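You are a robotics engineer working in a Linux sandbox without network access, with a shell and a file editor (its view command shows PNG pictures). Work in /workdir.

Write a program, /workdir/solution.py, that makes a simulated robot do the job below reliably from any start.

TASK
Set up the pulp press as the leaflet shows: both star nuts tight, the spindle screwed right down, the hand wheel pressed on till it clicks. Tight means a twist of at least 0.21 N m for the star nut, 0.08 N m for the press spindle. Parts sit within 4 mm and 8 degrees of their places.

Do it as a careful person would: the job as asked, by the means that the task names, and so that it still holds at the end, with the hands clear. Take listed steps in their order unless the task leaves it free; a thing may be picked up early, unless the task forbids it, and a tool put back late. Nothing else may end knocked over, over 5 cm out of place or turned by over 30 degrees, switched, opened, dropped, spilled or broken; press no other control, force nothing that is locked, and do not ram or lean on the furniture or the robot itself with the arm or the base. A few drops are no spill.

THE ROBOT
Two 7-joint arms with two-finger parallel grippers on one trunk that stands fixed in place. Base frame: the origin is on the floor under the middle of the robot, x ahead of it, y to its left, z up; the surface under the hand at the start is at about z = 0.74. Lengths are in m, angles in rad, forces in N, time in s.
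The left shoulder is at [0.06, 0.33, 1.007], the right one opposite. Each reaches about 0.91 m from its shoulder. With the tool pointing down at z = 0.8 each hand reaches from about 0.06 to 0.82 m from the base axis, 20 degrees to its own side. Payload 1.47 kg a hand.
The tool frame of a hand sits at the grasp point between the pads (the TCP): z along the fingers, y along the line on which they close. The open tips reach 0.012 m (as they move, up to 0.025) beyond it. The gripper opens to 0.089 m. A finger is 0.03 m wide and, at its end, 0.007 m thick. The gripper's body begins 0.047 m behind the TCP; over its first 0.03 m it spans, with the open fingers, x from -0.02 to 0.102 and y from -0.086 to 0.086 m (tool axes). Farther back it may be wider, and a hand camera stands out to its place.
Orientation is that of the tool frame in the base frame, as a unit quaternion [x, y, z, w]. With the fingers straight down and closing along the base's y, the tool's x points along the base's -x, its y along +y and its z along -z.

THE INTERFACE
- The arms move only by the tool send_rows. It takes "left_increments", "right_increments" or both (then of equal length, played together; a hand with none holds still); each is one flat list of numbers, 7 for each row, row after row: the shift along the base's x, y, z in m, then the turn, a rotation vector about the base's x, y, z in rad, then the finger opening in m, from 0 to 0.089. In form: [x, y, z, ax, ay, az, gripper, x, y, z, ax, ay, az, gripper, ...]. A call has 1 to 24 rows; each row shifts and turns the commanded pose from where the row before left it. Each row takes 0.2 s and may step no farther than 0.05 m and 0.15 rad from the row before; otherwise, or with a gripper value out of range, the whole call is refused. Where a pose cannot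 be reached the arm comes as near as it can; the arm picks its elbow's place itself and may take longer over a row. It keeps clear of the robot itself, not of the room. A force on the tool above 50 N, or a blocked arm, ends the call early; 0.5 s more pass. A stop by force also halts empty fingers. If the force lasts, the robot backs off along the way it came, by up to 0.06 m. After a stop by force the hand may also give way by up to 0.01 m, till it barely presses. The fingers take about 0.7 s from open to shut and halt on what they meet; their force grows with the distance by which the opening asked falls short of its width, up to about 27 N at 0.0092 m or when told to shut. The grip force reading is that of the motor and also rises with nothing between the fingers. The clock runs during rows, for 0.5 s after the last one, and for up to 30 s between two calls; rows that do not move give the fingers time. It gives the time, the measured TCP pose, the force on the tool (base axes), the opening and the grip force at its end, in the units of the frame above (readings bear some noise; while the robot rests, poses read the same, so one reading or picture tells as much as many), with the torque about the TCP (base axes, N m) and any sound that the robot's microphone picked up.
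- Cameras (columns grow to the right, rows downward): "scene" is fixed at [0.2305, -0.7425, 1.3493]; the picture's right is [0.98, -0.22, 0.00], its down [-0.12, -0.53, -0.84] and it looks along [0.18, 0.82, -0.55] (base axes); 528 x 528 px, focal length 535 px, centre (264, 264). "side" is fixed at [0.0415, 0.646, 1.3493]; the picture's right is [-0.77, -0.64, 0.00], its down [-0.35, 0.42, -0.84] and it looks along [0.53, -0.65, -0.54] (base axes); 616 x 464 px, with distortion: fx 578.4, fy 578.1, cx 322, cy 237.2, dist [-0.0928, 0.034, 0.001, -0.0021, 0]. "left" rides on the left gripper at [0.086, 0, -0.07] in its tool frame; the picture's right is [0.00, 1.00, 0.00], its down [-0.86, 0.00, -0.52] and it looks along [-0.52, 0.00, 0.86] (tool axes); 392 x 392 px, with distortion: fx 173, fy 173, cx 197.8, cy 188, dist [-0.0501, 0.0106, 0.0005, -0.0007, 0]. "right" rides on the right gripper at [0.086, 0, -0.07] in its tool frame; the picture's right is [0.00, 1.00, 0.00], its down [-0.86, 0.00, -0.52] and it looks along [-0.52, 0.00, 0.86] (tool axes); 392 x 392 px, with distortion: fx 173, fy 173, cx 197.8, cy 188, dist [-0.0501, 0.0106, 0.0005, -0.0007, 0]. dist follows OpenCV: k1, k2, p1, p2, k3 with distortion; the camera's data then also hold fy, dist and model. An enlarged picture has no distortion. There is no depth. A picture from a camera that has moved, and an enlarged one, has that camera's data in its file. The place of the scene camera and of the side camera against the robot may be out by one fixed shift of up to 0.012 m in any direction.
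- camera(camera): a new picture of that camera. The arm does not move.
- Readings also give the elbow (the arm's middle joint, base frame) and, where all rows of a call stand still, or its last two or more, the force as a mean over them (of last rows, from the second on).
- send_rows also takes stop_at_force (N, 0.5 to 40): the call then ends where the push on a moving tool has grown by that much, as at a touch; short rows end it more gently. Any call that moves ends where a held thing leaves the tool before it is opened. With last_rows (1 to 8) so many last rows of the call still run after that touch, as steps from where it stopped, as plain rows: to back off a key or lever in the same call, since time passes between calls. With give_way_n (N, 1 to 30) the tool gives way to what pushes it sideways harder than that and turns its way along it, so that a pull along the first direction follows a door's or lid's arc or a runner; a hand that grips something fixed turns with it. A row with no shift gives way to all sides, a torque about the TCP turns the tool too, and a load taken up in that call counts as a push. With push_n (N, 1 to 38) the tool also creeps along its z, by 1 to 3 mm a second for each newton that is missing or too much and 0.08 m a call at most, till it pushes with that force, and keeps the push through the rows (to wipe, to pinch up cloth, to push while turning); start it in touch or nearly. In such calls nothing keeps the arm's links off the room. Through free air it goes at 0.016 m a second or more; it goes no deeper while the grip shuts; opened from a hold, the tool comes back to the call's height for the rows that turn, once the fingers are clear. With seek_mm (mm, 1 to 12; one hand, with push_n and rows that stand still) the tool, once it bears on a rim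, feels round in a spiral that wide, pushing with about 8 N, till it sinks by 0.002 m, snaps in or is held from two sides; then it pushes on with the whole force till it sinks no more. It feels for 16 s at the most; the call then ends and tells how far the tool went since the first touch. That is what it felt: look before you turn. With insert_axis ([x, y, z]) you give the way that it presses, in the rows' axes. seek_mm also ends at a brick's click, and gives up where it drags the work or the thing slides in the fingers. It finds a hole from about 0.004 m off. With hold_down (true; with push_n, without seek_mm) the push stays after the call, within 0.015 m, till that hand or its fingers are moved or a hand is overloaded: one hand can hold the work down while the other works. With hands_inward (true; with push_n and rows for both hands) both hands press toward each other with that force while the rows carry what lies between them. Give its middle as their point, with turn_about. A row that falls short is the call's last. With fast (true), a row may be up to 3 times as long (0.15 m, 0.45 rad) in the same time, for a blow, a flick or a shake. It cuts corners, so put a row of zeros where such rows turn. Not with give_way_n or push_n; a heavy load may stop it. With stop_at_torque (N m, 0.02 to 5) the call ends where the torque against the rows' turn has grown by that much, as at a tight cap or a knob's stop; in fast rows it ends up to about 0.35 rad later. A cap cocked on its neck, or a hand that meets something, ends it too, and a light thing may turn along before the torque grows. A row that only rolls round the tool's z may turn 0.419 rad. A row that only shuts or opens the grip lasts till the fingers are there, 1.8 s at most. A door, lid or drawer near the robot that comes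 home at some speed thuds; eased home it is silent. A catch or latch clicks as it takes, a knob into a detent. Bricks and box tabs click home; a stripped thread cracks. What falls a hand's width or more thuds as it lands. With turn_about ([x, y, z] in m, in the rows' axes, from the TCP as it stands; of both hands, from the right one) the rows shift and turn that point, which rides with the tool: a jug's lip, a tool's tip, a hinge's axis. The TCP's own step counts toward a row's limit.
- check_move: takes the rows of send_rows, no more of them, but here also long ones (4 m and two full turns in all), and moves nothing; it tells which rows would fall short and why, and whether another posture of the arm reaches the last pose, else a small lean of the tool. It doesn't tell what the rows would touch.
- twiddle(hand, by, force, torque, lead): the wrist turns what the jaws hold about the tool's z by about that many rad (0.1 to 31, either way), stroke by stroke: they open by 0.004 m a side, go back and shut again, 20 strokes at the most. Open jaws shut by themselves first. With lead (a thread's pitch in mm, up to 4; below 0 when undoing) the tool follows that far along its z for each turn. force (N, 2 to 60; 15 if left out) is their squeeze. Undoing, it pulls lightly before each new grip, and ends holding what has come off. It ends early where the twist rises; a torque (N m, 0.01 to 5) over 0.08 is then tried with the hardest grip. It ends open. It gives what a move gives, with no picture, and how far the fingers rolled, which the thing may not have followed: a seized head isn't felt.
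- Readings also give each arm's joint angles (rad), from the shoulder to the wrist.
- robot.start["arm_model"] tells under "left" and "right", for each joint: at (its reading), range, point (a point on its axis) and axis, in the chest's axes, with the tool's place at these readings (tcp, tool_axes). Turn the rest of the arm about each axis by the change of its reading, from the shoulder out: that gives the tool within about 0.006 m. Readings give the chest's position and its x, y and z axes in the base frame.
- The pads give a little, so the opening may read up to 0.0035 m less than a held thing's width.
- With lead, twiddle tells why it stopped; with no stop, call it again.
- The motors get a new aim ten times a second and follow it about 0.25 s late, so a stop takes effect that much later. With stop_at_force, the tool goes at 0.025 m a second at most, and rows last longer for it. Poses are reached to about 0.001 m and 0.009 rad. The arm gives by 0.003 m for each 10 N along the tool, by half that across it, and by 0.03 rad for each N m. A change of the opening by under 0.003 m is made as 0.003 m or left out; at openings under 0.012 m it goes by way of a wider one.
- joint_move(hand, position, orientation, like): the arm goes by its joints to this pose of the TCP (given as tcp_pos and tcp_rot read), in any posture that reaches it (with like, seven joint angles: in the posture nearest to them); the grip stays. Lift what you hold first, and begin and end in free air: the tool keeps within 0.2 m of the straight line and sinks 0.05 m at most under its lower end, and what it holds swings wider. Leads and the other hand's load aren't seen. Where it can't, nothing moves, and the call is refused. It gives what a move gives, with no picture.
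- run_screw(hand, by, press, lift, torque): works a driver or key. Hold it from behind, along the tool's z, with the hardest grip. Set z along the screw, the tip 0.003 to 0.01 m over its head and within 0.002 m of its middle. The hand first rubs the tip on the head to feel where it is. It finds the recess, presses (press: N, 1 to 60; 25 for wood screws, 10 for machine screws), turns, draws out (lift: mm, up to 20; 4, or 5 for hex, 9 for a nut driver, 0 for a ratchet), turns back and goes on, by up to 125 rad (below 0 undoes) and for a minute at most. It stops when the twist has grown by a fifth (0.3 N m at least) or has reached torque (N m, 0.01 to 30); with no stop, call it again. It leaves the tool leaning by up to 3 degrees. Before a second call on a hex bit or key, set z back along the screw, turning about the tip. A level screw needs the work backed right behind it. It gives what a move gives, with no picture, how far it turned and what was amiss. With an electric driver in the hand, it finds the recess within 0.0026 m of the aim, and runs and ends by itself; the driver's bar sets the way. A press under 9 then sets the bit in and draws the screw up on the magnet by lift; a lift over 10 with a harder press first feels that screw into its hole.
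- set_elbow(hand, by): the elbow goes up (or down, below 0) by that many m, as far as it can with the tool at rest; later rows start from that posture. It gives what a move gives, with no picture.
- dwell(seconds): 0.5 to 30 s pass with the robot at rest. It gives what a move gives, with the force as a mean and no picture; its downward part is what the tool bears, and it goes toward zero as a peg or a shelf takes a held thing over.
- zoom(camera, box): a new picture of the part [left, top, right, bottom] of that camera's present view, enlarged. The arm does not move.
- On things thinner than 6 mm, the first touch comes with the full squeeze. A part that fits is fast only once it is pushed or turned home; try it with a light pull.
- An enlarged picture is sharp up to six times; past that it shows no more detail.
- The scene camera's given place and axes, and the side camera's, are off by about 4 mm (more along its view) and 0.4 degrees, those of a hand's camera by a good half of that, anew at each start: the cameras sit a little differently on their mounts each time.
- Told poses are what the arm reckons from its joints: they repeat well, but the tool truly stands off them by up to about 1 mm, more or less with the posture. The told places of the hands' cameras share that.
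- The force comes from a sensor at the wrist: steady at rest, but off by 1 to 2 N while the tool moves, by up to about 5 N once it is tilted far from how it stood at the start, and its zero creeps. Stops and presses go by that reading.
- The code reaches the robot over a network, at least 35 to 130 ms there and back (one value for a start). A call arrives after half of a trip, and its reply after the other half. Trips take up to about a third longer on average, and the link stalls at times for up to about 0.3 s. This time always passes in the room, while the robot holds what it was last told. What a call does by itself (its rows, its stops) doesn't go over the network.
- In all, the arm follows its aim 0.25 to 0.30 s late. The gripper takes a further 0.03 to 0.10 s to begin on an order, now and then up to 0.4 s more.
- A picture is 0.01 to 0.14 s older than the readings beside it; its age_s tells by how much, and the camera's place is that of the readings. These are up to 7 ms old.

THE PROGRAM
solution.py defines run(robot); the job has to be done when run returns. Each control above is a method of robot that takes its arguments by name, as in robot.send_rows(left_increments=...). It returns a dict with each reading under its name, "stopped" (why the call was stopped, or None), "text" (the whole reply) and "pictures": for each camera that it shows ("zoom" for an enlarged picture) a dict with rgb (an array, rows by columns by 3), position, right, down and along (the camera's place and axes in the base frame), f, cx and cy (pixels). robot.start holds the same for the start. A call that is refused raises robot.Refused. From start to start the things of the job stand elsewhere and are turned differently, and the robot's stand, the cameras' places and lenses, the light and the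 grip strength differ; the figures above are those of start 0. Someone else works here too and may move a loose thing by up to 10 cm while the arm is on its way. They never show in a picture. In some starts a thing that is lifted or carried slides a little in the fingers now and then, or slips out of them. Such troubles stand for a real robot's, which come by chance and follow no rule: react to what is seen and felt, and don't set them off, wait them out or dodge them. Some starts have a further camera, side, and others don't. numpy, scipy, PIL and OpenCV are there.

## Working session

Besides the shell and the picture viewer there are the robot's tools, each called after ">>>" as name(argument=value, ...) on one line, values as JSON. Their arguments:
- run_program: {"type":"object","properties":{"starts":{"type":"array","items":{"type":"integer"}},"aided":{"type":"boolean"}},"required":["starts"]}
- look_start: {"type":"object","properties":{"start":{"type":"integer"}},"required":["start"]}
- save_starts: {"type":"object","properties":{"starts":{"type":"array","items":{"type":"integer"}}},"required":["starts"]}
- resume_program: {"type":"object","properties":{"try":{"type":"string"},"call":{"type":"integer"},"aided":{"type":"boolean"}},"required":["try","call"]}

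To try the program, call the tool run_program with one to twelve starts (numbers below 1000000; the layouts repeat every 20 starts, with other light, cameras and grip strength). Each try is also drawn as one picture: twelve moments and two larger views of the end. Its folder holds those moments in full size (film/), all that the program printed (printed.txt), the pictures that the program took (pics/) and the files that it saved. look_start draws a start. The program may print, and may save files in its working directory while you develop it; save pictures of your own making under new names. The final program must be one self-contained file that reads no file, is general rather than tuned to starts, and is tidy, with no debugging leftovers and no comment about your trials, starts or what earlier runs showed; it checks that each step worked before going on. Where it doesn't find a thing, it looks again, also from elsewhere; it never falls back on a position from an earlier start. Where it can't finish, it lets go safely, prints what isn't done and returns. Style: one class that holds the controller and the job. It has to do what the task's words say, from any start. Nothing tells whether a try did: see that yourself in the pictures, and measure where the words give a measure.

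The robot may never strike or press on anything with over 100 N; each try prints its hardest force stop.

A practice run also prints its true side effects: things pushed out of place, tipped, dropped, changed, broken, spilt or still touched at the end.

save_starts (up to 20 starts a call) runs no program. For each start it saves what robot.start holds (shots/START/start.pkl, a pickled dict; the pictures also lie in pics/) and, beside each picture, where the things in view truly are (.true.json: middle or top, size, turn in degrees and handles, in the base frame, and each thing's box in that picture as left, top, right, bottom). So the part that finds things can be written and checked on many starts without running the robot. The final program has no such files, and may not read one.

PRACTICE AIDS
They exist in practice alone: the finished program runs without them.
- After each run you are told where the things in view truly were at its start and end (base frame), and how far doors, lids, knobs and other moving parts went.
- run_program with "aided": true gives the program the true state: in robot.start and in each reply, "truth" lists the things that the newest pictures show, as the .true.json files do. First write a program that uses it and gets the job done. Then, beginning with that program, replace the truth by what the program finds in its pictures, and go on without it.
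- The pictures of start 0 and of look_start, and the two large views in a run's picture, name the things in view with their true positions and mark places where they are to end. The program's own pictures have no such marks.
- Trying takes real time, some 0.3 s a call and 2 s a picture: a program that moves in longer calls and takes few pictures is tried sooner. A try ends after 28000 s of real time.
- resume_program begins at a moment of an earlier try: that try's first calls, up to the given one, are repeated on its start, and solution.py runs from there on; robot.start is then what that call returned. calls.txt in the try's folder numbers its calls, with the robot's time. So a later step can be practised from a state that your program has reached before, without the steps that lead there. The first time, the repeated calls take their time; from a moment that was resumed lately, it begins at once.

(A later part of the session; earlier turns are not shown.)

```bash
cd /workdir && cat src/c_arm.py src/z_tail.py dev/tail.py
```

```text
    # ------------------------------------------------------------ moving

    def call(self, control, **arguments):
        try:
            reply = getattr(self.robot, control)(**arguments)
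        except self.robot.Refused as refusal:
            raise Setback(f'{control} was refused: {refusal}') from None
        if 'left_tcp_pos' in reply:
            self.now = reply
        self.clicked |= re.search('heard:.*(snap|click)', reply['text']) is not None
        return reply

    def tool(self, hand):
        return pose(self.now[hand + '_tcp_pos'], Rotation.from_quat(self.now[hand + '_tcp_rot']).as_rotvec())

    def width(self, hand):
        return self.now[hand + '_gripper_width']

    def forward(self, hand, angles):
        """The tool's poses and Jacobians for rows of joint angles."""
        arm = self.arm[hand]
        chain = np.tile(np.eye(4), (len(angles), 1, 1))
        axes, points = [], []
        for axis, point, change in zip(arm.axes, arm.points, (angles - arm.at).T):
            axes.append(chain[:, :3, :3] @ axis)
            points.append(chain[:, :3, :3] @ point + chain[:, :3, 3])
            link = np.tile(np.eye(4), (len(angles), 1, 1))
            link[:, :3, :3] = Rotation.from_rotvec(np.outer(change, axis)).as_matrix()
            link[:, :3, 3] = point - link[:, :3, :3] @ point
            chain = chain @ link
        chain = chain @ arm.tool
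        axes, levers = np.stack(axes, 1), chain[:, None, :3, 3] - np.stack(points, 1)
        return chain, np.concatenate([np.cross(axes, levers), axes], 2).transpose(0, 2, 1)

    def joints(self, hand, goals):
        """Joint angles for tool poses with the elbow up, and how far each set stays inside the limits."""
        goals, arm = np.reshape(goals, (-1, 4, 4)), self.arm[hand]
        wrist = goals[:, :3, 3] - 0.25 * goals[:, :3, 2] - arm.points[0]
        bearing, sense = np.arctan2(wrist[:, 1], wrist[:, 0]), arm.axes[0, 2]
        angles = np.tile([0, 0.1, 0, 1.9, 0, 1.2, 0], (len(goals), 1))
        angles[:, 0], angles[:, 6] = sense * bearing, sense * (bearing - yaw_of(goals)) - np.pi
        for _ in range(30):
            tools, slopes = self.forward(hand, angles)
            slopes[:, :, 2] = 0
            miss = np.hstack([(goals - tools)[:, :3, 3], turn_between(tools, goals)])
            if np.abs(miss).max() < 1e-4:
                break
            across = slopes.transpose(0, 2, 1)
            step = (across @ np.linalg.solve(slopes @ across + 1e-4 * np.eye(6), miss[..., None]))[..., 0]
            angles += step * np.minimum(1, 0.4 / (np.abs(step).max(1, keepdims=True) + 1e-9))
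        angles[:, 4::2] = wrapped(angles[:, 4::2])
        margin = np.minimum(angles - arm.limits[:, 0], arm.limits[:, 1] - angles).min(1)
        return angles, np.where(np.abs(miss).max(1) < 1e-3, margin, -1)

    def send(self, hand, rows, **options):
        """Plays rows, and tells why they were stopped, if they were."""
        for first in range(0, len(rows), 24):
            increments = {hand + '_increments': np.ravel(rows[first:first + 24]).tolist()}
            stopped = self.call('send_rows', **increments, **options)['stopped']
            if stopped:
                return stopped
        return None

    def rows_through(self, hand, path, step=0.04, turn=0.14):
        rows = []
        for start, end in zip(path, path[1:]):
            shift, twist = (end - start)[:3, 3], turn_between(start, end)
            count = int(max(norm(shift) / step, norm(twist) / turn)) + 1
            rows += [[*shift / count, *twist / count, self.opening[hand]]] * count
        return rows

    def glide(self, hand, goal, step=0.04, **options):
        return self.send(hand, self.rows_through(hand, [self.tool(hand), goal], step), **options)

    def arrived(self, hand, goal, stopped):
        tool = self.tool(hand)
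        if stopped or norm((tool - goal)[:3, 3]) > 0.008 or norm(turn_between(tool, goal)) > 0.06:
            raise Setback(f'the {hand} hand did not get there ({stopped or "out of reach"})')

    def move(self, hand, goal, step=0.04, exact=False, **options):
        """Goes in a straight line, and makes up for what it fell short: with exact, however little."""
        stopped = self.glide(hand, goal, step, **options)
        if not stopped and (exact or norm((self.tool(hand) - goal)[:3, 3]) > 0.004):
            stopped = self.glide(hand, goal, step)
        self.arrived(hand, goal, stopped)

    def jump(self, hand, goal):
        angles, margin = self.joints(hand, goal)
        if margin[0] < -0.05:
            raise Setback(f'the {hand} hand cannot reach {goal[:3, 3].round(2)}')
        reply = self.call('joint_move', hand=hand, position=goal[:3, 3].tolist(), like=angles[0].tolist(),
                          orientation=Rotation.from_matrix(goal[:3, :3]).as_quat().tolist())
        self.arrived(hand, goal, reply['stopped'])

    def grip(self, hand, opening):
        self.opening[hand] = min(opening, WIDE_OPEN)
        self.send(hand, [[0, 0, 0, 0, 0, 0, self.opening[hand]]])

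    def raised(self, tools, load=np.zeros((0, 3)), spare=0.0):
        """Tool poses lifted till the hand, and a load given by its points, pass over everything."""
        top = max([TABLE + ROD_TOP] + [surface(item)[:, 2].max() for item in self.things if item.placed])
        lowest = (tools[..., 2, :3] @ np.vstack([HAND_POINTS, load]).T).min(-1) + tools[..., 2, 3]
        lifted = tools.copy()
        lifted[..., 2, 3] += np.maximum(top + 0.02 + spare - lowest, 0)
        return lifted

    def rise(self, hand):
        """Takes the empty hand up to where it can travel, drawing it in where it must."""
        goal = self.raised(self.tool(hand), spare=0.035)
        inward = (self.arm[hand].points[0] - goal[:3, 3]) * (1, 1, 0)
        if goal[2, 3] - self.tool(hand)[2, 3] > 0.004:
            ways = np.array([shifted(goal, share * inward) for share in (0, 0.02, 0.05, 0.1)])
            self.glide(hand, ways[(self.joints(hand, ways)[1] > -0.1).argmax()])

    def park(self, hand):
        if hand not in self.parked:
            self.rise(hand)
            self.jump(hand, spin(np.pi, (0.25, 0.46 * SIDE[hand], 1.05)) @ DOWN)
            self.parked.add(hand)

    def travel(self, hand, goal, opening=WIDE_OPEN):
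        """Brings the empty hand to a pose from above, with the other one out of the way."""
        self.park(HANDS[1 - HANDS.index(hand)])
        self.parked.discard(hand)
        self.rise(hand)
        ways = np.array([self.raised(goal, spare=spare) for spare in (0.035, 0.02, 0)])
        self.jump(hand, ways[(self.joints(hand, ways)[1] > 0).argmax()])
        self.opening[hand] = min(opening, WIDE_OPEN)
        self.move(hand, goal, exact=True)

    def carry(self, hand, goal, load):
        """Brings a load to a pose from above, along the way that the joints would take."""
        start, end = self.raised(np.array([self.tool(hand), goal]), load)
        self.move(hand, start, 0.025)
        angles = self.joints(hand, [start, end])[0]
        path = self.forward(hand, np.linspace(*angles, int(np.abs(np.diff(angles, axis=0)).max() / 0.09) + 2))[0]
        path = [self.tool(hand), *self.raised(path[1:-1], load), end]
        stopped = self.send(hand, self.rows_through(hand, path))
        if not stopped and np.abs(self.now[hand + '_joint angles'] - angles[1]).max() > 0.35:
            self.jump(hand, end)
        self.arrived(hand, end, stopped)
        self.move(hand, goal, 0.025, exact=True)

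    # ------------------------------------------------------------ planning

    def clearance(self, tools, solids, points):
        """How near the given solids of the hand come to the points, at each tool pose."""
        middles, halves = (np.array([solid[index] for solid in solids]) for index in (0, 1))
        gaps = np.full(len(tools), 0.03)
        for index, tool in enumerate(tools):
            local = (points - tool[:3, 3]) @ tool[:3, :3]
            local = local[((local > (middles - halves).min(0) - 0.03) & (local < (middles + halves).max(0) + 0.03)).all(1)]
            if len(local):
                outside = np.maximum(np.abs(local[:, None] - middles) - halves, 0)
                gaps[index] = min(0.03, np.sqrt((outside ** 2).sum(2).min()))
        return gaps

    def strain(self, hand, tools, opening, others, lifts):
        """What speaks against each tool pose; infinite where it cannot be. lifts: the same poses, raised."""
        margin = self.joints(hand, np.concatenate([tools, lifts]))[1].reshape(2, -1).min(0)
        lowest = (tools[:, 2, :3] @ HAND_POINTS[HAND_POINTS[:, 2] < -0.04].T).min(1) + tools[:, 2, 3]
        tips = (tools[:, 2, :3] @ grid([-0.008, 0.008], [-opening / 2, opening / 2], [tip_of(opening)]).T).min(1)
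        able = (margin > 0) & (lowest > TABLE + 0.008) & (tips + tools[:, 2, 3] > TABLE)
        cost = np.full(len(tools), np.inf)
        if able.any():
            tools, solids = tools[able], gripper(opening)
            near = others[norm(others - tools[0, :3, 3], axis=1) < 0.4]
            gap = np.minimum(self.clearance(tools, solids[:4], near), self.clearance(tools, solids[4:], near) - 0.002)
            points = HAND_POINTS @ np.swapaxes(tools[:, :3, :3], 1, 2) + tools[:, None, :3, 3]
            height = points[..., 2] - TABLE
            crowding = ((self.clutter_at(points) > height) * np.exp(-height / 0.07)).mean(1)
            shunned = sum(3 * (norm(turn_between(tools, tool), axis=1) < 0.3) for side, tool in self.shunned
                          if side == hand and norm((tool - tools[0])[:3, 3]) < 0.05)
            astray = np.maximum(-SIDE[hand] * tools[:, 1, 3] - 0.05, 0)
            cost[able] = (np.where(gap > 0.001, 6 * np.exp(-gap / 0.003), np.inf) + 40 * crowding + shunned + 8 * astray
                          + 4 * np.arccos(np.clip(-tools[:, 2, 2], -1, 1)) ** 2 + np.exp(-margin[able] / 0.15))
        return cost

    def obstacles(self, *apart):
        return np.concatenate([surface(item) for item in self.things if not any(item is own for own in apart)])

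    @staticmethod
    def pinch(point, yaw, tilt, width, depth=0.0, roll=0.0):
        """A tool pose, tilted about the closing line, whose pads reach that far beyond a point."""
        aside = np.clip(0.012 * np.sin(tilt), -0.006, 0.006)
        tool = spin(yaw, point) @ pose(turn=(roll, 0, 0)) @ pose(turn=(0, tilt, 0)) @ DOWN
        return tool @ pose((aside, 0, depth - tip_of(width)))

    def upright_grasps(self, item, tilts=TILTS):
        hold = HOLDS[item.kind]
        return np.array([item.pose @ self.pinch((x, y, hold.reach + 0.009 * abs(np.sin(tilt))), yaw, tilt, hold.width)
                         for tilt in tilts for x, y, yaw in hold.sites])

    def crosswise_grasps(self, item):
        """Grasps across a lying part."""
        hold = HOLDS[item.kind]
        axis, point = item.pose[:3, 2], apply(item.pose, (0, 0, hold.waist))
        yaw = np.arctan2(axis[1], axis[0])
        tools = []
        for flip, tilt, roll in grid([0, np.pi], np.linspace(-0.8, 0.8, 9), [0, -0.2, 0.2]):
            room = hold.width / 2 - 0.002 - 0.009 * abs(np.sin(tilt)) - (hold.width / 2 + 0.007) * abs(roll)
            if room > 0.001:
                tools.append(self.pinch(point, yaw + flip, tilt, hold.width, min(room / np.cos(tilt), 0.01), roll))
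        return np.array(tools)

    def grasps(self, item):
        """Tool poses at which a part can be taken."""
        return self.crosswise_grasps(item) if lies(item.pose) else self.upright_grasps(item)

    @staticmethod
    def face_grasps(item):
        """Grasps of a lying spindle by the two faces of its collar, which need no room beside it."""
        back = 0.0072 + tip_of(COLLAR)
        tools = np.array([item.pose @ spin(angle) @ pose((aside, -back, 0), (-np.pi / 2, 0, 0)) @ spin(flip)
                          for angle, aside, flip in grid(np.arange(36) * TURN / 36, np.linspace(-0.008, 0.008, 5), [0, np.pi])])
        return tools[tools[:, 2, 2] < -0.75]

    def plan(self, item, grasps, width, seats, sight, prices=0):
        """The cheapest way to take a part by one of the grasps and to bring it to one of the seats."""
        others, own = self.obstacles(item), surface(item)
        body = self.clearance(grasps, gripper(WIDE_OPEN)[6:], own) > 0.003
        loads = [apply(inv(grasp), own[::5]) for grasp in grasps]
        lifts = np.array([self.raised(grasp, load) for grasp, load in zip(grasps, loads)])
        picks = []
        for hand in HANDS:
            for play, price in ((0.016, 0), (0.008, 1)):
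                opening = min(width + play, WIDE_OPEN)
                costs = self.strain(hand, grasps, opening, others, lifts) + price
                picks += [(cost, index, hand, opening) for index, cost in enumerate(costs)
                          if np.isfinite(cost) and body[index]]
        best, judged = None, set()
        for cost, index, hand, opening in sorted(picks):
            if best and cost >= best.cost:
                break
            tools = seats @ inv(item.pose) @ grasps[index]
            sameness = hand, np.sort(tools[:, :3, 2:].round(4), axis=0).tobytes(), np.sort(tools[:, 0, 0].round(3)).tobytes()
            if sameness in judged:
                continue
            above = self.raised(shifted(tools, (0, 0, sight)), loads[index])
            judged.add(sameness)
            costs = self.strain(hand, tools, min(width + 0.01, WIDE_OPEN), others, above) + prices
            if np.isfinite(costs.min()) and (not best or cost + costs.min() < best.cost):
                best = SimpleNamespace(cost=cost + costs.min(), hand=hand, opening=opening, width=width,
                                       held=inv(grasps[index]) @ item.pose, seat=seats[costs.argmin()])
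        return best

    def free_seats(self, item, place):
        """Poses of a part, leaning as in the given one, at an open spot that both hands reach."""
        cells = grid(np.arange(0.3, 0.66, 0.01), np.arange(-0.3, 0.3, 0.01))
        busy = np.vstack([self.obstacles(item)[:, :2], np.argwhere(self.clutter > 0) * MAP_CELL + MAP_CORNER])
        reach = np.max([norm(cells - arm.points[0, :2], axis=1) for arm in self.arm.values()], axis=0)
        room = np.minimum(cKDTree(busy).query(cells)[0], 0.09) - 0.1 * np.maximum(reach, 0.6)
        room -= 0.01 * norm(cells - item.pose[:2, 3], axis=1)
        points = apply(place, item.shape.skin)
        middle = (*(points.min(0) + points.max(0))[:2] / 2, points[:, 2].min())
        return np.array([spin(yaw, (*cells[room.argmax()], TABLE)) @ shifted(place, np.negative(middle))
                         for yaw in np.arange(12) * TURN / 12])

    def plan_strokes(self, item, top, travel):
        """The hand, and its poses along the longest arc over which it can turn a part down from its top pose."""
        others, hold, best = self.obstacles(item), HOLDS[item.kind], None
        yaws = -np.arange(72) * TURN / 72
        for tilt in (0, 0.12, -0.12, 0.24, -0.24, 0.36, -0.36):
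            point = top[:3, 3] + (0, 0, hold.reach + 0.009 * abs(np.sin(tilt)))
            tools = np.array([self.pinch(point, yaw, tilt, hold.width) for yaw in yaws])
            for hand in HANDS:
                cost = self.strain(hand, shifted(tools, (0, 0, -travel)), hold.width + 0.012, others, self.raised(tools))
                for first in np.flatnonzero((cost < 3) & ~(np.roll(cost, 1) < 3)):
                    count = min((np.roll(cost, -first) < 3).argmin(), 37 if tilt else 62)
                    worth = count * (0.5 if tilt else 1) - 20 * abs(tilt)
                    if count > 10 and (not best or worth > best[0]):
                        best = worth, hand, np.roll(tools, -first, axis=0)[:count]
            if best and best[0] > 20:
                break
        if not best:
            raise Setback(f'there is no room to turn the {item.kind}')
        return best[1:]



def run(robot):
    PressJob(robot).work()


import time, pickle, os
np.set_printoptions(precision=4, suppress=True, linewidth=200)
NAME={'press stand':'stand','catch cup':'cup','spouted pan':'pan','pulp basket':'basket','pressing plate':'plate','press column':'column','press beam':'beam','star nut':'nut','press spindle':'spindle','hand wheel':'wheel','peg board':'peg board'}
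class Dev(PressJob):
    n=0; truth=[]; ncall=0
    def log(s,*a):
        open('log.txt','a').write(f"[{s.ncall} {s.now['time_s']:.0f}] "+' '.join(map(str,a))+'\n')
    def call(s,control,**k):
        s.ncall+=1
        r=super().call(control,**k)
        if r.get('truth'): s.truth=r['truth']
        x=[l for l in r['text'].split('\n') if re.match('heard|stopped|note|warn',l) or 'reach' in l or 'short' in l or 'felt' in l]
        if x or r['stopped']: s.log('   ',control,{a:b for a,b in k.items() if 'incr' not in a and a not in('like','orientation','position')},re.sub('; the commanded.*|the force on the tool changed by as much as was asked','',str(x))[:200])
        return r
    def snap(s,hand,box):
        p=s.call('zoom',camera=hand,box=[float(e) for e in box])['pictures']['zoom']
        a=(hand,p['rgb'],s.camera_pose(p),p['f'],(p['cx'],p['cy']),s.tool(hand),s.width(hand))
        v=s.make_view(*a); v.rgb=p['rgb']; v.id=s.ncall
        with open('views.pkl','ab') as f: pickle.dump(dict(id=s.ncall,args=(a[0],cv2.imencode('.png',a[1])[1],*a[2:]),err=s.camera_error[hand],table=dict(s.table_colour),things=[(t.kind,t.pose,t.placed) for t in s.things],truth=s.truth),f)
        return v
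    def off(s,it):
        c=apply(it.pose,{'stand':(0,-.029,.084),'rods':(0,-.029,.084),'pan':(0,-.015,.012),'spindle':(0,0,-.013),'cup':(0,0,.02),'basket':(0,0,.03),'plate':(0,0,.015),'column':(0,0,.043),'beam':(0,0,.0095),'nut':(0,0,.009),'wheel':(0,0,.008)}.get(it.kind,(0,0,.02)))
        T=[t for t in s.truth if NAME.get(t['name'])==it.kind.replace('rods','stand')]
        if not T: return ''
        t=min(T,key=lambda t:norm(c-t['centre'])); return f"off {((c-t['centre'])*1000).round(1)} tilt {t['tilt']}"
    tag=''; chosen=None
    def best_fit(s,*a,**k): s.chosen=super().best_fit(*a,**k); return s.chosen
    def vantage(s,item,plan,step):
        r=super().vantage(item,plan,step); d=(r-plan.seat)[:2,3]
        if norm(d)>.001: s.log('vantage',(d*1e3).round())
        return r
    def last_look(s,*a): return s.traced('last',super().last_look,*a)
    def review(s): return s.traced('review',super().review)
    def fit(s,item,views,slack,*a,**k):
        r=super().fit(item,views,slack,*a,**k)
        if s.tag: s.fits.append((item,r,views))
        return r
    def traced(s,tag,f,*a):
        s.tag=tag; s.fits=[]
        try: return f(*a)
        finally:
            s.tag=''
            if s.fits:
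                g,r,vs=max(s.fits,key=lambda x:x[1].quality+(tag!='look' and x[1] is s.chosen)); g0=s.fits[0][0] if tag in('load','seat','check','last') else g
                s.log(tag,r.kind,'q %.2f'%r.quality,r.pose[:3,3],'d',((r.pose-g0.pose)[:3,3]*1000).round(1),'rot',np.degrees(turn_between(g0.pose,r.pose)).round(1),s.off(r))
                for v in vs[:2]:
                    im=cv2.resize(v.rgb,None,fx=1.25,fy=1.25,interpolation=cv2.INTER_CUBIC)
                    for u in s.project(v,apply(r.pose,s.outline(r.shape,apply(inv(r.pose),s.eye(v)[:3,3]))[:,0])):
                        if abs(u).max()<1e4: cv2.circle(im,(int(u[0]*20-8),int(u[1]*20-8)),18,(255,0,255),-1,cv2.LINE_AA,4)
                    cv2.putText(im,f'{v.id} {tag} {r.kind} {r.quality:.2f}',(4,18),0,.6,(255,255,0),2)
                    cv2.imwrite(f'f{v.id:04d}_{tag}_{r.kind}.jpg',im[...,::-1])
    def see_load(s,*a): return s.traced('load',super().see_load,*a)
    def see_seat(s,*a): return s.traced('seat',super().see_seat,*a)
    def check_seat(s,*a): return s.traced('check',super().check_seat,*a)
    def recheck(s,*a): return s.traced('look',super().recheck,*a)
    def take_stock(s,*a):
        super().take_stock(*a); s.log('cal',{h:(e*1000).round(1) for h,e in s.camera_error.items()})
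        s.log('stock',[(t.kind,round(float(t.quality),2),t.pose[:3,3].round(3).tolist()) for t in s.things]); s.keep()
    def keep(s):
        pickle.dump({k:v for k,v in s.__dict__.items() if k in('opening','camera_error','table_colour','clutter','parked')}|dict(things=[(t.kind,t.pose,t.placed) for t in s.things],ncall=s.ncall,done=s.done,skip=s.done),open(f'state{s.ncall}.pkl','wb'))
    def pick(s,item,plan):
        d=lambda T:int(np.degrees(np.arccos(np.clip(-T[2,2],-1,1)))+.5)
        s.log('PICK',item.kind,plan.hand,'w',plan.width,'tilt',d(item.pose@inv(plan.held)),d(plan.seat@inv(plan.held)),'cost %.1f'%plan.cost,item.pose[:3,3],'->',plan.seat[:3,3])
        try: super().pick(item,plan)
        finally: s.log('  width',s.width(plan.hand))
    def lower(s,plan,seat,entry,ledges=()):
        r=super().lower(plan,seat,entry,ledges); s.log('lower',r<.0035,np.round(ledges,3),'miss',((s.tool(plan.hand)@plan.held-seat)[:3,3]*1000).round(1),'F',s.now[plan.hand+'_force']); return r
    def stroke(s,item,hand,arc,*a):
        r=super().stroke(item,hand,arc,*a); s.log('stroke',hand,len(arc),'%.2f'%r[0],r[1],'z',s.tool(hand)[2,3],'F',s.now[hand+'_force'],'T',s.now[hand+'_wrist_torque'],'w',s.width(hand)); return r
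    def twist(s,*a):
        r=super().twist(*a); s.tw.append(round(float(r),2)); return r
    def tighten(s,*a):
        s.tw=[]; r=super().tighten(*a); s.log('tighten',r,s.tw,s.width(a[0])); return r
    def recover(s):
        import sys; s.log('SETBACK',str(sys.exc_info()[1])[:90]); super().recover()
    done=0; skip=0
    def place(s,step):
        if s.skip>0: s.skip-=1; return True
        s.log('STEP',step.kind); s.keep(); r=super().place(step); s.done+=1; return r
    def prepare(s):
        f='/workdir/dev/resume.pkl'
        if s.now['time_s']>0:
            d=pickle.load(open(f,'rb')); s.things=[]
            for k,p,pl in d.pop('things'): t=thing(k,p); t.placed=pl; s.things.append(t)
            s.__dict__.update(d); return True
        return super().prepare()

def run(robot):
    if not robot.start['pictures']:
        for h in HANDS: robot.start['pictures'][h]=robot.camera(camera=h)['pictures'][h]
    j=Dev(robot); t=time.time()
    try: j.work()
    finally: j.log('END real %.0f'%(time.time()-t))
```

```bash
cd /workdir && sed -n 1,260p src/d_job.py
```

```text
    # ------------------------------------------------------------ looking about

    @staticmethod
    def camera_pose(picture):
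        matrix = pose(picture['position'])
        matrix[:3, :3] = np.column_stack([picture['right'], picture['down'], picture['along']])
        return matrix

    def snap(self, hand, box):
        picture = self.call('zoom', camera=hand, box=[float(edge) for edge in box])['pictures']['zoom']
        return self.make_view(hand, picture['rgb'], self.camera_pose(picture), picture['f'],
                              (picture['cx'], picture['cy']), self.tool(hand), self.width(hand))

    def look(self, hand, points, border=0.01):
        """An enlarged picture that takes in the points."""
        optics = self.optics[hand]
        local = apply(inv(self.tool(hand) @ optics.mount), points)
        depth = np.maximum(local[:, 2:], 0.02)
        pixels = optics.centre + optics.focal * local[:, :2] / depth
        low = np.clip((pixels - optics.focal * border / depth).min(0), 0, optics.size)
        high = np.clip((pixels + optics.focal * border / depth).max(0), 0, optics.size)
        half = np.clip((high - low).max() / 2, optics.size / 12, optics.size / 2)
        middle = np.clip((low + high) / 2, half, optics.size - half)
        return self.snap(hand, [*middle - half, *middle + half])

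    def lookout(self, hand, point, roll, height):
        """An upright tool pose as nearly over a point as the arm comes, with the wrist rolled so far."""
        shoulder = self.arm[hand].points[0, :2]
        away = point[:2] - shoulder
        place = shoulder + away * np.clip(norm(away), 0.26, 0.63) / norm(away)
        return spin(np.arctan2(away[1], away[0]) + np.pi + roll, (*place, height)) @ DOWN

    def nearer_hand(self, point):
        return 'left' if point[1] > 0 else 'right'

    def survey(self, hand, shift=0.0):
        """Pictures of the hand's half of the table."""
        views, size = [], self.optics[hand].size
        for x, y in ((0.36, 0.30), (0.56, 0.30), (0.58, 0.10), (0.40, 0.08)):
            self.travel(hand, spin(-SIDE[hand] * np.pi / 2, (x + shift, SIDE[hand] * (y + shift), 1.04)) @ DOWN)
            views += [self.snap(hand, np.array(box) * size) for box in ((0, 0, 0.56, 0.56), (0.44, 0, 1, 0.56))]
        self.learn_table_colour(hand, views)
        return views

    def calibrate(self, hand, stand):
        """Looks at the stand from all round, to learn how the camera sits and where the stand is."""
        views = []
        for roll, height in ((-2.4, 1.0), (-0.8, 0.97), (0.8, 1.0), (2.4, 0.97)):
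            self.travel(hand, self.lookout(hand, stand.pose[:3, 3], roll, height))
            views.append(self.look(hand, surface(stand)))
        trials = []
        for along, nod in grid([0, -0.004, 0.004], [0, -0.005, 0.005]):
            self.camera_error[hand] = np.array([0, 0, along, nod, 0, 0])
            seen = self.fit(stand, views, (0.01, 0.01, 0, 0, 0, 0.1), reach=0.004, calibrate=True)
            trials.append((seen.quality, seen.pose, self.camera_error[hand]))
        quality, stand.pose, self.camera_error[hand] = max(trials, key=lambda trial: trial[0])
        if quality < 0.45:
            raise Setback('the stand is not where it seemed to be')
        return views

    def take_stock(self, shift):
        """Finds the stand, the parts and all else that stands on the table."""
        views = self.survey('right', shift) + self.survey('left', shift)
        self.things = []
        self.things = self.find('stand', views, *WORK_AREA)
        if not self.things:
            raise Setback('the stand is not to be seen')
        for hand in HANDS:
            views += self.calibrate(hand, self.things[0])
        for kind, count in STOCK.items():
            self.things += filter(plausible, self.find(kind, views, *WORK_AREA, count, toppled=False))
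        self.map_clutter(views)

    def search_table(self, kind, shift):
        """Goes over the whole table again for a part that is missing."""
        for side in HANDS if kind in ('cup', 'pan', 'basket', 'plate') else HANDS[::-1]:
            found = self.find(kind, self.survey(side, shift), *WORK_AREA)
            if found and plausible(found[0]):
                self.things += found
                return found[0]
        self.ghosts = []
        raise Setback(f'the {kind} is not to be seen')

    def recheck(self, item, views, span):
        """Brings a loose part's pose up to date if the pictures show it within that span."""
        middle = item.pose[:2, 3]
        seen = self.find(item.kind, views, middle - span, middle + span, apart=item)
        seen = max(seen + [self.confirm(item, views, item)], key=lambda other: other.quality)
        if seen.quality > seen.shape.sure:
            if norm((seen.pose - item.pose)[:3, 3]) > 0.006:
                item.placed, item.turned = False, 0.0
            item.pose, item.shape = seen.pose, seen.shape
        return seen.quality > seen.shape.sure

    def look_round(self, item, span):
        """Pictures of a thing, and of that span about it, from two sides."""
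        middle = item.pose[:3, 3]
        hand, views = self.nearer_hand(middle), []
        for roll in next(self.sides):
            self.travel(hand, self.lookout(hand, middle, roll, max(0.97 + 0.4 * span, middle[2] + 0.08)))
            views.append(self.look(hand, surface(item), span))
        return views

    def inspect(self, item):
        """Looks closely at a loose part from two sides, and round about it if it has gone."""
        for span in (0.02, 0.13, 0.02):
            if self.recheck(item, self.look_round(item, span), span):
                if span < 0.1:
                    return
            elif span > 0.1:
                break
        self.ghosts.append(item)
        self.things = [other for other in self.things if other is not item]
        raise Setback(f'the {item.kind} is not where it seemed to be')

    def review(self):
        """Looks whether the press has been shifted, and lets what is on it follow."""
        stand, everything = self.things[0], self.things
        views, middle = self.look_round(stand, 0.08), stand.pose[:2, 3]
        self.things = [item for item in everything if not item.placed]
        guesses = [seen.pose for seen in self.find('stand', views, middle - 0.13, middle + 0.13, apart=stand)]
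        self.things = everything
        seen = self.best_fit('stand', [stand.pose] + guesses, views, (0.003, 0.003, 0, 0, 0, 0.03))
        if seen.quality > 0.4:
            self.shift_press(seen.pose)

    def shift_press(self, place):
        change = place @ inv(self.things[0].pose)
        for item in self.things:
            if item.placed or item.kind == 'stand':
                item.pose = change @ item.pose

    def host(self, step):
        """The thing that a part goes onto."""
        if step.host == 'rods':
            return thing('rods', self.things[0].pose)
        return next(item for item in self.things if item.kind == step.host and (item.placed or item is self.things[0]))

    @staticmethod
    def seat_on(host, step):
        return spin(yaw_of(host.pose), host.pose[:3, 3]) @ pose(step.seat)

    # ------------------------------------------------------------ taking and setting down

    def check_hold(self, plan):
        """Makes sure that the part is in the fingers. One that was lost on the way is sought below them."""
        if abs(self.width(plan.hand) - plan.width) > 0.003:
            if self.load:
                carried = (self.tool(plan.hand) @ plan.held - self.load.home)[:3, 3] * (1, 1, 0)
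                self.load.item.pose = shifted(self.load.home, carried * (norm(carried) > 0.03))
            self.load = None
            raise Setback(f'the {plan.hand} hand does not hold the part')

    def last_look(self, hand, item):
        """Makes sure that a part is still there, and corrects its place."""
        slack = (0.001, 0.001, 0.0005, 0.02, 0.02, 0.03) if lies(item.pose) else (0.003, 0.003, 0, 0, 0, 0.1)
        guesses = [item.pose] if lies(item.pose) else hereabouts(item.pose)
        if item.kind == 'nut':
            guesses += [item.pose @ spin(turn) for turn in (-0.3, 0.3)]
        seen = self.best_fit(item.kind, guesses, [self.look(hand, surface(item))], slack, screens=self.screens(item))
        shift = (seen.pose - item.pose)[:3, 3]
        if seen.quality < 0.45 or norm(shift) > 0.008:
            raise Setback(f'the {item.kind} has moved')
        item.pose = seen.pose if lies(item.pose) or item.shape.period > 2 else shifted(item.pose, shift)

    def pick(self, item, plan):
        """Takes a part as planned, after a last look at it, and lifts it clear."""
        hand, grasp = plan.hand, item.pose @ inv(plan.held)
        self.shunned.append((hand, grasp))
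        self.travel(hand, shifted(grasp, (0, 0, max(0.06, 0.88 - grasp[2, 3]))), plan.opening)
        self.last_look(hand, item)
        grasp = item.pose @ inv(plan.held)
        self.move(hand, shifted(grasp, (0, 0, 0.05)))
        self.move(hand, grasp, 0.005, exact=True, stop_at_force=10)
        plan.held = inv(self.tool(hand)) @ item.pose
        plan.held[1, 3] = (inv(grasp) @ item.pose)[1, 3]
        self.grip(hand, max(plan.width - SQUEEZE, 0))
        self.check_hold(plan)
        self.shunned.pop()
        self.load = SimpleNamespace(item=item, plan=plan, home=item.pose)
        self.move(hand, shifted(self.tool(hand), (0, 0, 0.04)), 0.01)
        self.check_hold(plan)

    def bring(self, item, plan, place):
        self.carry(plan.hand, place @ inv(plan.held), apply(plan.held, item.shape.skin))
        self.check_hold(plan)

    def see_load(self, item, plan):
        """Measures how the part sits in the fingers, where it may have slid or swung."""
        tool = self.tool(plan.hand)
        believed, axes = tool @ plan.held, spin(yaw_of(tool))
        hinge = axes[:3, 1] @ believed[:3, :3]
        guesses = [shifted(believed, (0, 0, -slide)) @ pose(turn=hinge * swing)
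                   for slide in (0, -0.003, 0.003, 0.006, 0.009, 0.012)
                   for swing in ((0, 0.12, -0.12) if item.kind == 'spindle' else (0,))]
        seen = self.best_fit(item.kind, guesses, [self.look(plan.hand, apply(believed, item.shape.skin))],
                             (0.0015, 0.0005, 0.003, 0.01, 0.06, 0.01), axes=axes, reach=0.002)
        if seen.quality > 0.4:
            plan.held = inv(tool) @ seen.pose

    def landmarks(self, step):
        """The edges of the host by which a seat is measured."""
        host = self.host(step)
        points = apply(host.pose, host.shape.edges[:, 0])
        span = 0.1 if step.kind in ('pan', 'beam') else 0.06
        return points[norm((points - self.seat_on(host, step)[:3, 3])[:, :2], axis=1) < span]

    def vantage(self, item, plan, step):
        """Where to hold a part over its seat, or a little beside it, so that it hides least of the host."""
        above, points = shifted(plan.seat, (0, 0, step.sight)), self.landmarks(step)
        if apply(above, item.shape.skin)[:, 2].min() < TABLE + ROD_TOP + 0.012:
            return above
        shifts = np.vstack([(0, 0, 0), dots(0.025, 0), dots(0.05, 0)])
        places = np.array([shifted(above, shift) for shift in shifts])
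        tools = places @ inv(plan.held)
        costs = self.strain(plan.hand, tools, plan.width, self.obstacles(item), tools) + 40 * norm(shifts, axis=1)
        for index, (place, tool) in enumerate(zip(places, tools)):
            camera = tool @ self.optics[plan.hand].mount
            local = apply(inv(camera), points)
            shown = (np.abs(local[:, :2]) < local[:, 2:]).all(1)
            for where, solids in ((place, item.shape.solids), (tool, gripper(plan.width)[:-4])):
                shown &= ~hidden(apply(inv(where), points), apply(inv(where), camera[:3, 3]), solids)
            costs[index] -= 8 * shown.mean()
        return places[costs.argmin()]

    def see_seat(self, item, plan, step):
        """Measures where the part has to go, with the camera that also sees the part."""
        host = self.host(step)
        screens = self.screens(item, host) + [(self.tool(plan.hand) @ plan.held, item.shape.solids)]
        seen = self.best_fit(host.kind, hereabouts(host.pose), [self.look(plan.hand, self.landmarks(step), 0.015)],
                             (0.0015, 0.0015, 0, 0, 0, 0.01), screens=screens[step.host == 'rods':])
        if seen.quality < 0.35:
            if not self.doubted:
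                self.doubted = True
                raise Setback(f'the seat of the {item.kind} is not where it was')
            seen = host
        seat = self.seat_on(seen, step)
        return seat @ spin(yaw_of(plan.seat) - yaw_of(host.pose))

    def stir(self, hand):
        """Sinks a little on a small spiral, so that a load that has caught on an edge slips past it."""
        share = np.linspace(0, 1, 25)
        radius, angle = 0.002 * np.sqrt(np.abs(np.sin(np.pi * share))), 3 * TURN * share
        path = np.column_stack([radius * np.cos(angle), radius * np.sin(angle), -0.006 * np.minimum(2 * share, 1)])
        self.send(hand, [[*shift, 0, 0, 0, self.opening[hand]] for shift in np.diff(path, axis=0)])

    def lower(self, plan, seat, entry, ledges=()):
        """Lowers the load till it bears on something; tells how high it then is over its seat."""
        hand, goal = plan.hand, seat @ inv(plan.held)
        self.move(hand, shifted(goal, (0, 0, entry + 0.006)), 0.015, exact=True)
        for ledge in sorted(ledges, reverse=True):
            if self.tool(hand)[2, 3] > goal[2, 3] + ledge:
                self.glide(hand, shifted(goal, (0, 0, ledge + 0.003)), 0.003, stop_at_force=7)
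                self.stir(hand)
        self.glide(hand, shifted(goal, (0, 0, -0.004)), 0.003, stop_at_force=7)
        self.check_hold(plan)
        return self.tool(hand)[2, 3] - goal[2, 3]

    def release(self, item, plan):
        hand = plan.hand
```

```bash
cd /workdir && sed -n 261,520p src/d_job.py
```

```text
        item.pose = self.tool(hand) @ plan.held
        item.shape = looks(item.kind, item.pose)
        self.grip(hand, plan.width + 0.01)
        self.load = None
        self.move(hand, shifted(self.tool(hand), (0, 0, 0.04)), 0.015)

    def set_down(self, item, plan, place):
        self.bring(item, plan, shifted(place, (0, 0, 0.05)))
        self.lower(plan, place, 0.03)
        self.release(item, plan)

    def recover(self):
        """Gets back to empty hands in free air; what is still held goes back where it came from."""
        try:
            if self.load:
                self.check_hold(self.load.plan)
                self.set_down(self.load.item, self.load.plan, self.load.home)
        except Setback:
            if self.load:
                hand = self.load.plan.hand
                self.glide(hand, shifted(self.tool(hand), (0, 0, -0.3)), 0.004, stop_at_force=7)
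                self.grip(hand, self.width(hand) + 0.01)
        self.load = None
        for hand in set(HANDS) - self.parked:
            if self.width(hand) > self.opening[hand] + 0.002:
                self.grip(hand, self.width(hand) + 0.01)
            self.rise(hand)

    # ------------------------------------------------------------ the steps

    def plan_shunt(self, item, step):
        """A way to lay a part on an open spot, turned so that it can be taken from there for fitting."""
        seats, home, prices = self.free_seats(item, item.pose), item.pose, []
        for item.pose in seats:
            onward = self.plan_step(item, step)
            prices.append(onward.cost if onward else np.inf)
        item.pose = home
        plans = [self.plan(item, self.grasps(item), HOLDS[item.kind].width, seats, 0.05, prices)]
        if item.kind == 'spindle' and lies(item.pose):
            plans.append(self.plan(item, self.face_grasps(item), COLLAR, seats, 0.05, prices))
        return min(filter(None, plans), key=lambda plan: plan.cost, default=None)

    def stand_up(self, item):
        """Sets a part that has toppled on its foot again, or so nearly that it tips onto it."""
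        axis = item.pose[:3, 2]
        hinge = np.cross(axis, (0, 0, 1)) / norm(axis[:2])
        leans = np.array([0, 0.2, 0.4])
        seats = [self.free_seats(item, pose(turn=hinge * (np.arccos(axis[2]) - lean)) @ item.pose) for lean in leans]
        plan = self.plan(item, self.grasps(item), HOLDS[item.kind].width, np.concatenate(seats), 0.05,
                         np.repeat(3 * leans, len(seats[0])))
        plan = plan or self.plan(item, self.grasps(item), HOLDS[item.kind].width,
                                 self.free_seats(item, item.pose), 0.05)
        if not plan:
            raise Setback(f'the {item.kind} has toppled and cannot be stood up')
        self.shunt(item, plan)

    def shunt(self, item, plan):
        self.pick(item, plan)
        self.set_down(item, plan, plan.seat)
        self.inspect(item)

    def plan_step(self, item, step):
        period = item.shape.period if item.kind in ('pan', 'beam') else TURN / 24
        seat = self.seat_on(self.host(step), step)
        seats = np.array([seat @ spin(yaw) for yaw in np.arange(0, TURN - 0.01, period)])
        return self.plan(item, self.grasps(item), HOLDS[item.kind].width, seats, step.sight)

    def fit_part(self, item, step):
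        """Takes a part, puts it on its seat and makes sure that it sits there."""
        for _ in range(2):
            if lies(item.pose) and item.kind not in SLENDER:
                self.stand_up(item)
        plan = self.plan_step(item, step)
        if not plan or plan.cost > 7:
            detour = self.plan_shunt(item, step)
            if detour and (not plan or detour.cost + 1 < plan.cost):
                self.shunt(item, detour)
                plan = self.plan_step(item, step)
        if not plan:
            raise Setback(f'the {item.kind} cannot be brought to its place')
        self.pick(item, plan)
        vantage, ledges = self.vantage(item, plan, step), step.ledges
        self.bring(item, plan, vantage)
        for _ in range(3):
            self.see_load(item, plan)
            seat = self.see_seat(item, plan, step)
            above = shifted(seat, (0, 0, step.sight))
            if norm((vantage - above)[:3, 3]) > 0.015:
                self.move(plan.hand, above @ inv(plan.held), 0.02)
            stall = self.lower(plan, seat, step.entry, ledges)
            if stall < 0.0035:
                self.release(item, plan)
                self.check_seat(item, plan.hand, seat)
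                return
            ledges = *step.ledges, min(stall + 0.001, step.entry)
            self.move(plan.hand, above @ inv(plan.held), 0.008)
            self.move(plan.hand, vantage @ inv(plan.held), 0.02, exact=True)
            self.check_hold(plan)
        self.shunned.append((plan.hand, plan.seat @ inv(plan.held)))
        raise Setback(f'the {item.kind} does not go down')

    def check_seat(self, item, hand, seat):
        """Looks from two sides whether a part that was let go sits on its seat."""
        points, middle = apply(seat, item.shape.skin), seat[:3, 3]
        views = [self.look(hand, points)]
        roll = wrapped(yaw_of(self.tool(hand)) - yaw_of(self.lookout(hand, middle, 0, 1)))
        self.travel(hand, self.lookout(hand, middle, roll - 2.2 * np.sign(roll), max(0.96, middle[2] + 0.08)))
        views.append(self.look(hand, points))
        guesses = [seat @ spin(turn) for turn in np.arange(3) * TURN / 18] if item.kind == 'nut' else [seat]
        guesses = [shifted(guess, (0, 0, high)) for high in (0, 0.004, 0.009, 0.015, -0.005) for guess in guesses]
        seen = self.best_fit(item.kind, guesses + hereabouts(item.pose), views, (0.003, 0.003, 0.003, 0.05, 0.05, 0.2),
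                             screens=self.screens(item))
        miss = seen.pose[:3, 3] - middle
        if seen.quality > 0.45:
            item.pose = seen.pose
        if seen.quality < 0.45 or norm(miss[:2]) > 0.0035 or abs(miss[2]) > 0.003 or lean_of(seen.pose) > 0.1:
            raise Setback(f'the {item.kind} does not sit as it should')
        item.pose, item.placed = spin(yaw_of(seen.pose), (*seen.pose[:2, 3], middle[2])), True

    def stroke(self, item, hand, arc, sink):
        """Grips and turns along the arc while sinking; gives the angle turned and whether the twist rose."""
        thread = THREADS[item.kind]
        path = [shifted(tool, (0, 0, -share * sink)) for tool, share in zip(arc, np.linspace(0, 1, len(arc)))]
        self.grip(hand, 0)
        if abs(self.width(hand) - HOLDS[item.kind].width) > 0.0035:
            raise Setback(f'the {item.kind} is not between the fingers')
        rows = self.arc_rows(hand, path, 0.41 if item.turned < thread.free else 0.07)
        stopped = self.send(hand, rows, stop_at_torque=thread.touch)
        return (yaw_of(arc[0]) - yaw_of(self.tool(hand)) + 0.2) % TURN - 0.2, bool(stopped)

    def arc_rows(self, hand, path, pace):
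        """Rows along poses that lie round one upright axis, each of at most that angle."""
        upright = lean_of(path[0]) < 0.03
        every = int((min(pace, 0.4) if upright else min(pace, 0.14)) / (TURN / 72)) or 1
        path = list(path[:-1:every]) + [path[-1]]
        return self.rows_through(hand, path, turn=min(pace, 0.41) if upright else min(pace, 0.14))

    def screw(self, item):
        """Turns a nut or the spindle down, stroke by stroke, till it is tight."""
        thread, width = THREADS[item.kind], HOLDS[item.kind].width

        def depth():
            return min(item.turned * thread.lead, thread.travel)

        top = shifted(item.pose, (0, 0, depth()))
        hand, arc = self.plan_strokes(item, top, thread.travel)
        self.travel(hand, shifted(arc[0], (0, 0, 0.045)), width + 0.012)
        seen = self.fit(item, [self.look(hand, surface(item))], (0.001, 0.001, 0, 0, 0, 0.1),
                        screens=self.screens(item))
        arc = shifted(arc, (seen.pose - item.pose)[:3, 3] * (seen.quality > 0.5))
        firm, limit = 0, item.turned + 3 * TURN + 1.5 * thread.travel / thread.lead
        while firm < thread.proofs:
            if item.turned > limit:
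                raise Setback(f'the {item.kind} does not get tight')
            start = shifted(arc, (0, 0, -depth()))
            self.move(hand, start[0], 0.005, exact=True)
            sink = min((len(arc) - 1) * TURN / 72 * thread.lead, thread.travel - depth())
            angle, stopped = self.stroke(item, hand, start, sink)
            item.turned += angle
            item.pose = shifted(top, (0, 0, -depth()))
            self.swing_back(hand, start, width)
            while stopped and firm < thread.proofs:
                self.move(hand, shifted(arc[0], (0, 0, -depth())), 0.005, exact=True)
                stopped = self.tighten(hand, item, arc)
                firm = firm + 1 if stopped else 0
                self.swing_back(hand, start, width)
        item.pose = shifted(top, (0, 0, -thread.travel))
        self.move(hand, shifted(self.tool(hand), (0, 0, 0.05)), 0.015)

    def swing_back(self, hand, arc, width):
        self.grip(hand, width + 0.012)
        here = self.tool(hand)
        index = np.abs(wrapped(yaw_of(arc) - yaw_of(here))).argmin()
        if index:
            self.send(hand, self.arc_rows(hand, arc[index::-1], 0.41))

    def tighten(self, hand, item, arc):
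        """Turns on by small steps with the full grip; tells whether the twist asked for was felt."""
        thread, axis = THREADS[item.kind], item.pose[:3, 3]
        rest = self.twist(hand, axis)
        self.grip(hand, 0)
        twists = []
        for _ in range(int(min(thread.sweep, (len(arc) - 1) * TURN / 72) / thread.nudge)):
            here = self.tool(hand)
            self.glide(hand, spin(-thread.nudge, axis) @ shifted(here, -axis))
            twists.append(self.twist(hand, axis) - rest)
            if min(twists[-2:]) > thread.most and len(twists) > 1:
                break
        return max(twists) > thread.tight and np.mean(twists[-5:]) > thread.tight / 3

    def twist(self, hand, axis):
        """The torque on the tool about the upright through a point."""
        lever = self.tool(hand)[:3, 3] - axis
        return (self.now[hand + '_wrist_torque'] + np.cross(lever, self.now[hand + '_force']))[2]

    def press_home(self, item):
        """Presses on the wheel's hub with the shut fingers till it clicks."""
        hub = apply(item.pose, (0, 0, 0.015))
        tools = np.array([self.pinch(hub, yaw, tilt, 0) for tilt in (0, 0.12, -0.12, 0.24, -0.24)
                          for yaw in np.arange(24) * TURN / 24])
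        costs = np.array([self.strain(hand, tools, 0, self.obstacles(item), self.raised(tools)) for hand in HANDS])
        if not np.isfinite(costs.min()):
            raise Setback('the hand wheel is out of reach')
        hand, tool = HANDS[costs.min(1).argmin()], tools[costs.min(0).argmin()]
        self.travel(hand, shifted(tool, (0, 0, 0.03)), 0)
        self.grip(hand, 0)
        self.move(hand, shifted(tool, (0, 0, 0.005)), 0.01, exact=True)
        self.send(hand, [[0] * 7] * 24, push_n=38)
        self.move(hand, shifted(tool, (0, 0, 0.04)), 0.015)
        if not self.clicked:
            raise Setback('the hand wheel did not click')

    def place(self, step):
        """Does one step of the leaflet, with fresh tries after a setback."""
        item, self.clicked, self.doubted = None, False, False
        for attempt in range(10):
            try:
                if self.doubted:
                    self.review()
                if not any(item is known for known in self.things):
                    loose = [other for other in self.things if other.kind == step.kind and not other.placed]
                    item = loose[0] if loose else self.search_table(step.kind, 0.02 * (attempt % 3 - 1))
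                if attempt or item.kind == 'spindle':
                    self.inspect(item)
                if not item.placed:
                    self.fit_part(item, step)
                if step.kind in THREADS:
                    self.screw(item)
                if step.kind == 'wheel' and not self.clicked:
                    self.press_home(item)
                return True
            except Setback as setback:
                print(f'{step.kind}: {setback}')
                self.recover()
        return False

    def prepare(self):
        for hand in HANDS:
            self.rise(hand)
        for shift in (0, 0.03, -0.03):
            try:
                self.take_stock(shift)
                return True
            except Setback as setback:
                print(setback)
        return False

    def work(self):
        left = list(STEPS)
        try:
            if self.prepare():
                while left and self.place(left[0]):
                    left.pop(0)
            for hand in HANDS:
                self.park(hand)
        except Setback as setback:
            print(setback)
        print('Not done: ' + ', '.join(step.kind for step in left) if left else 'The press is set up.')
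```

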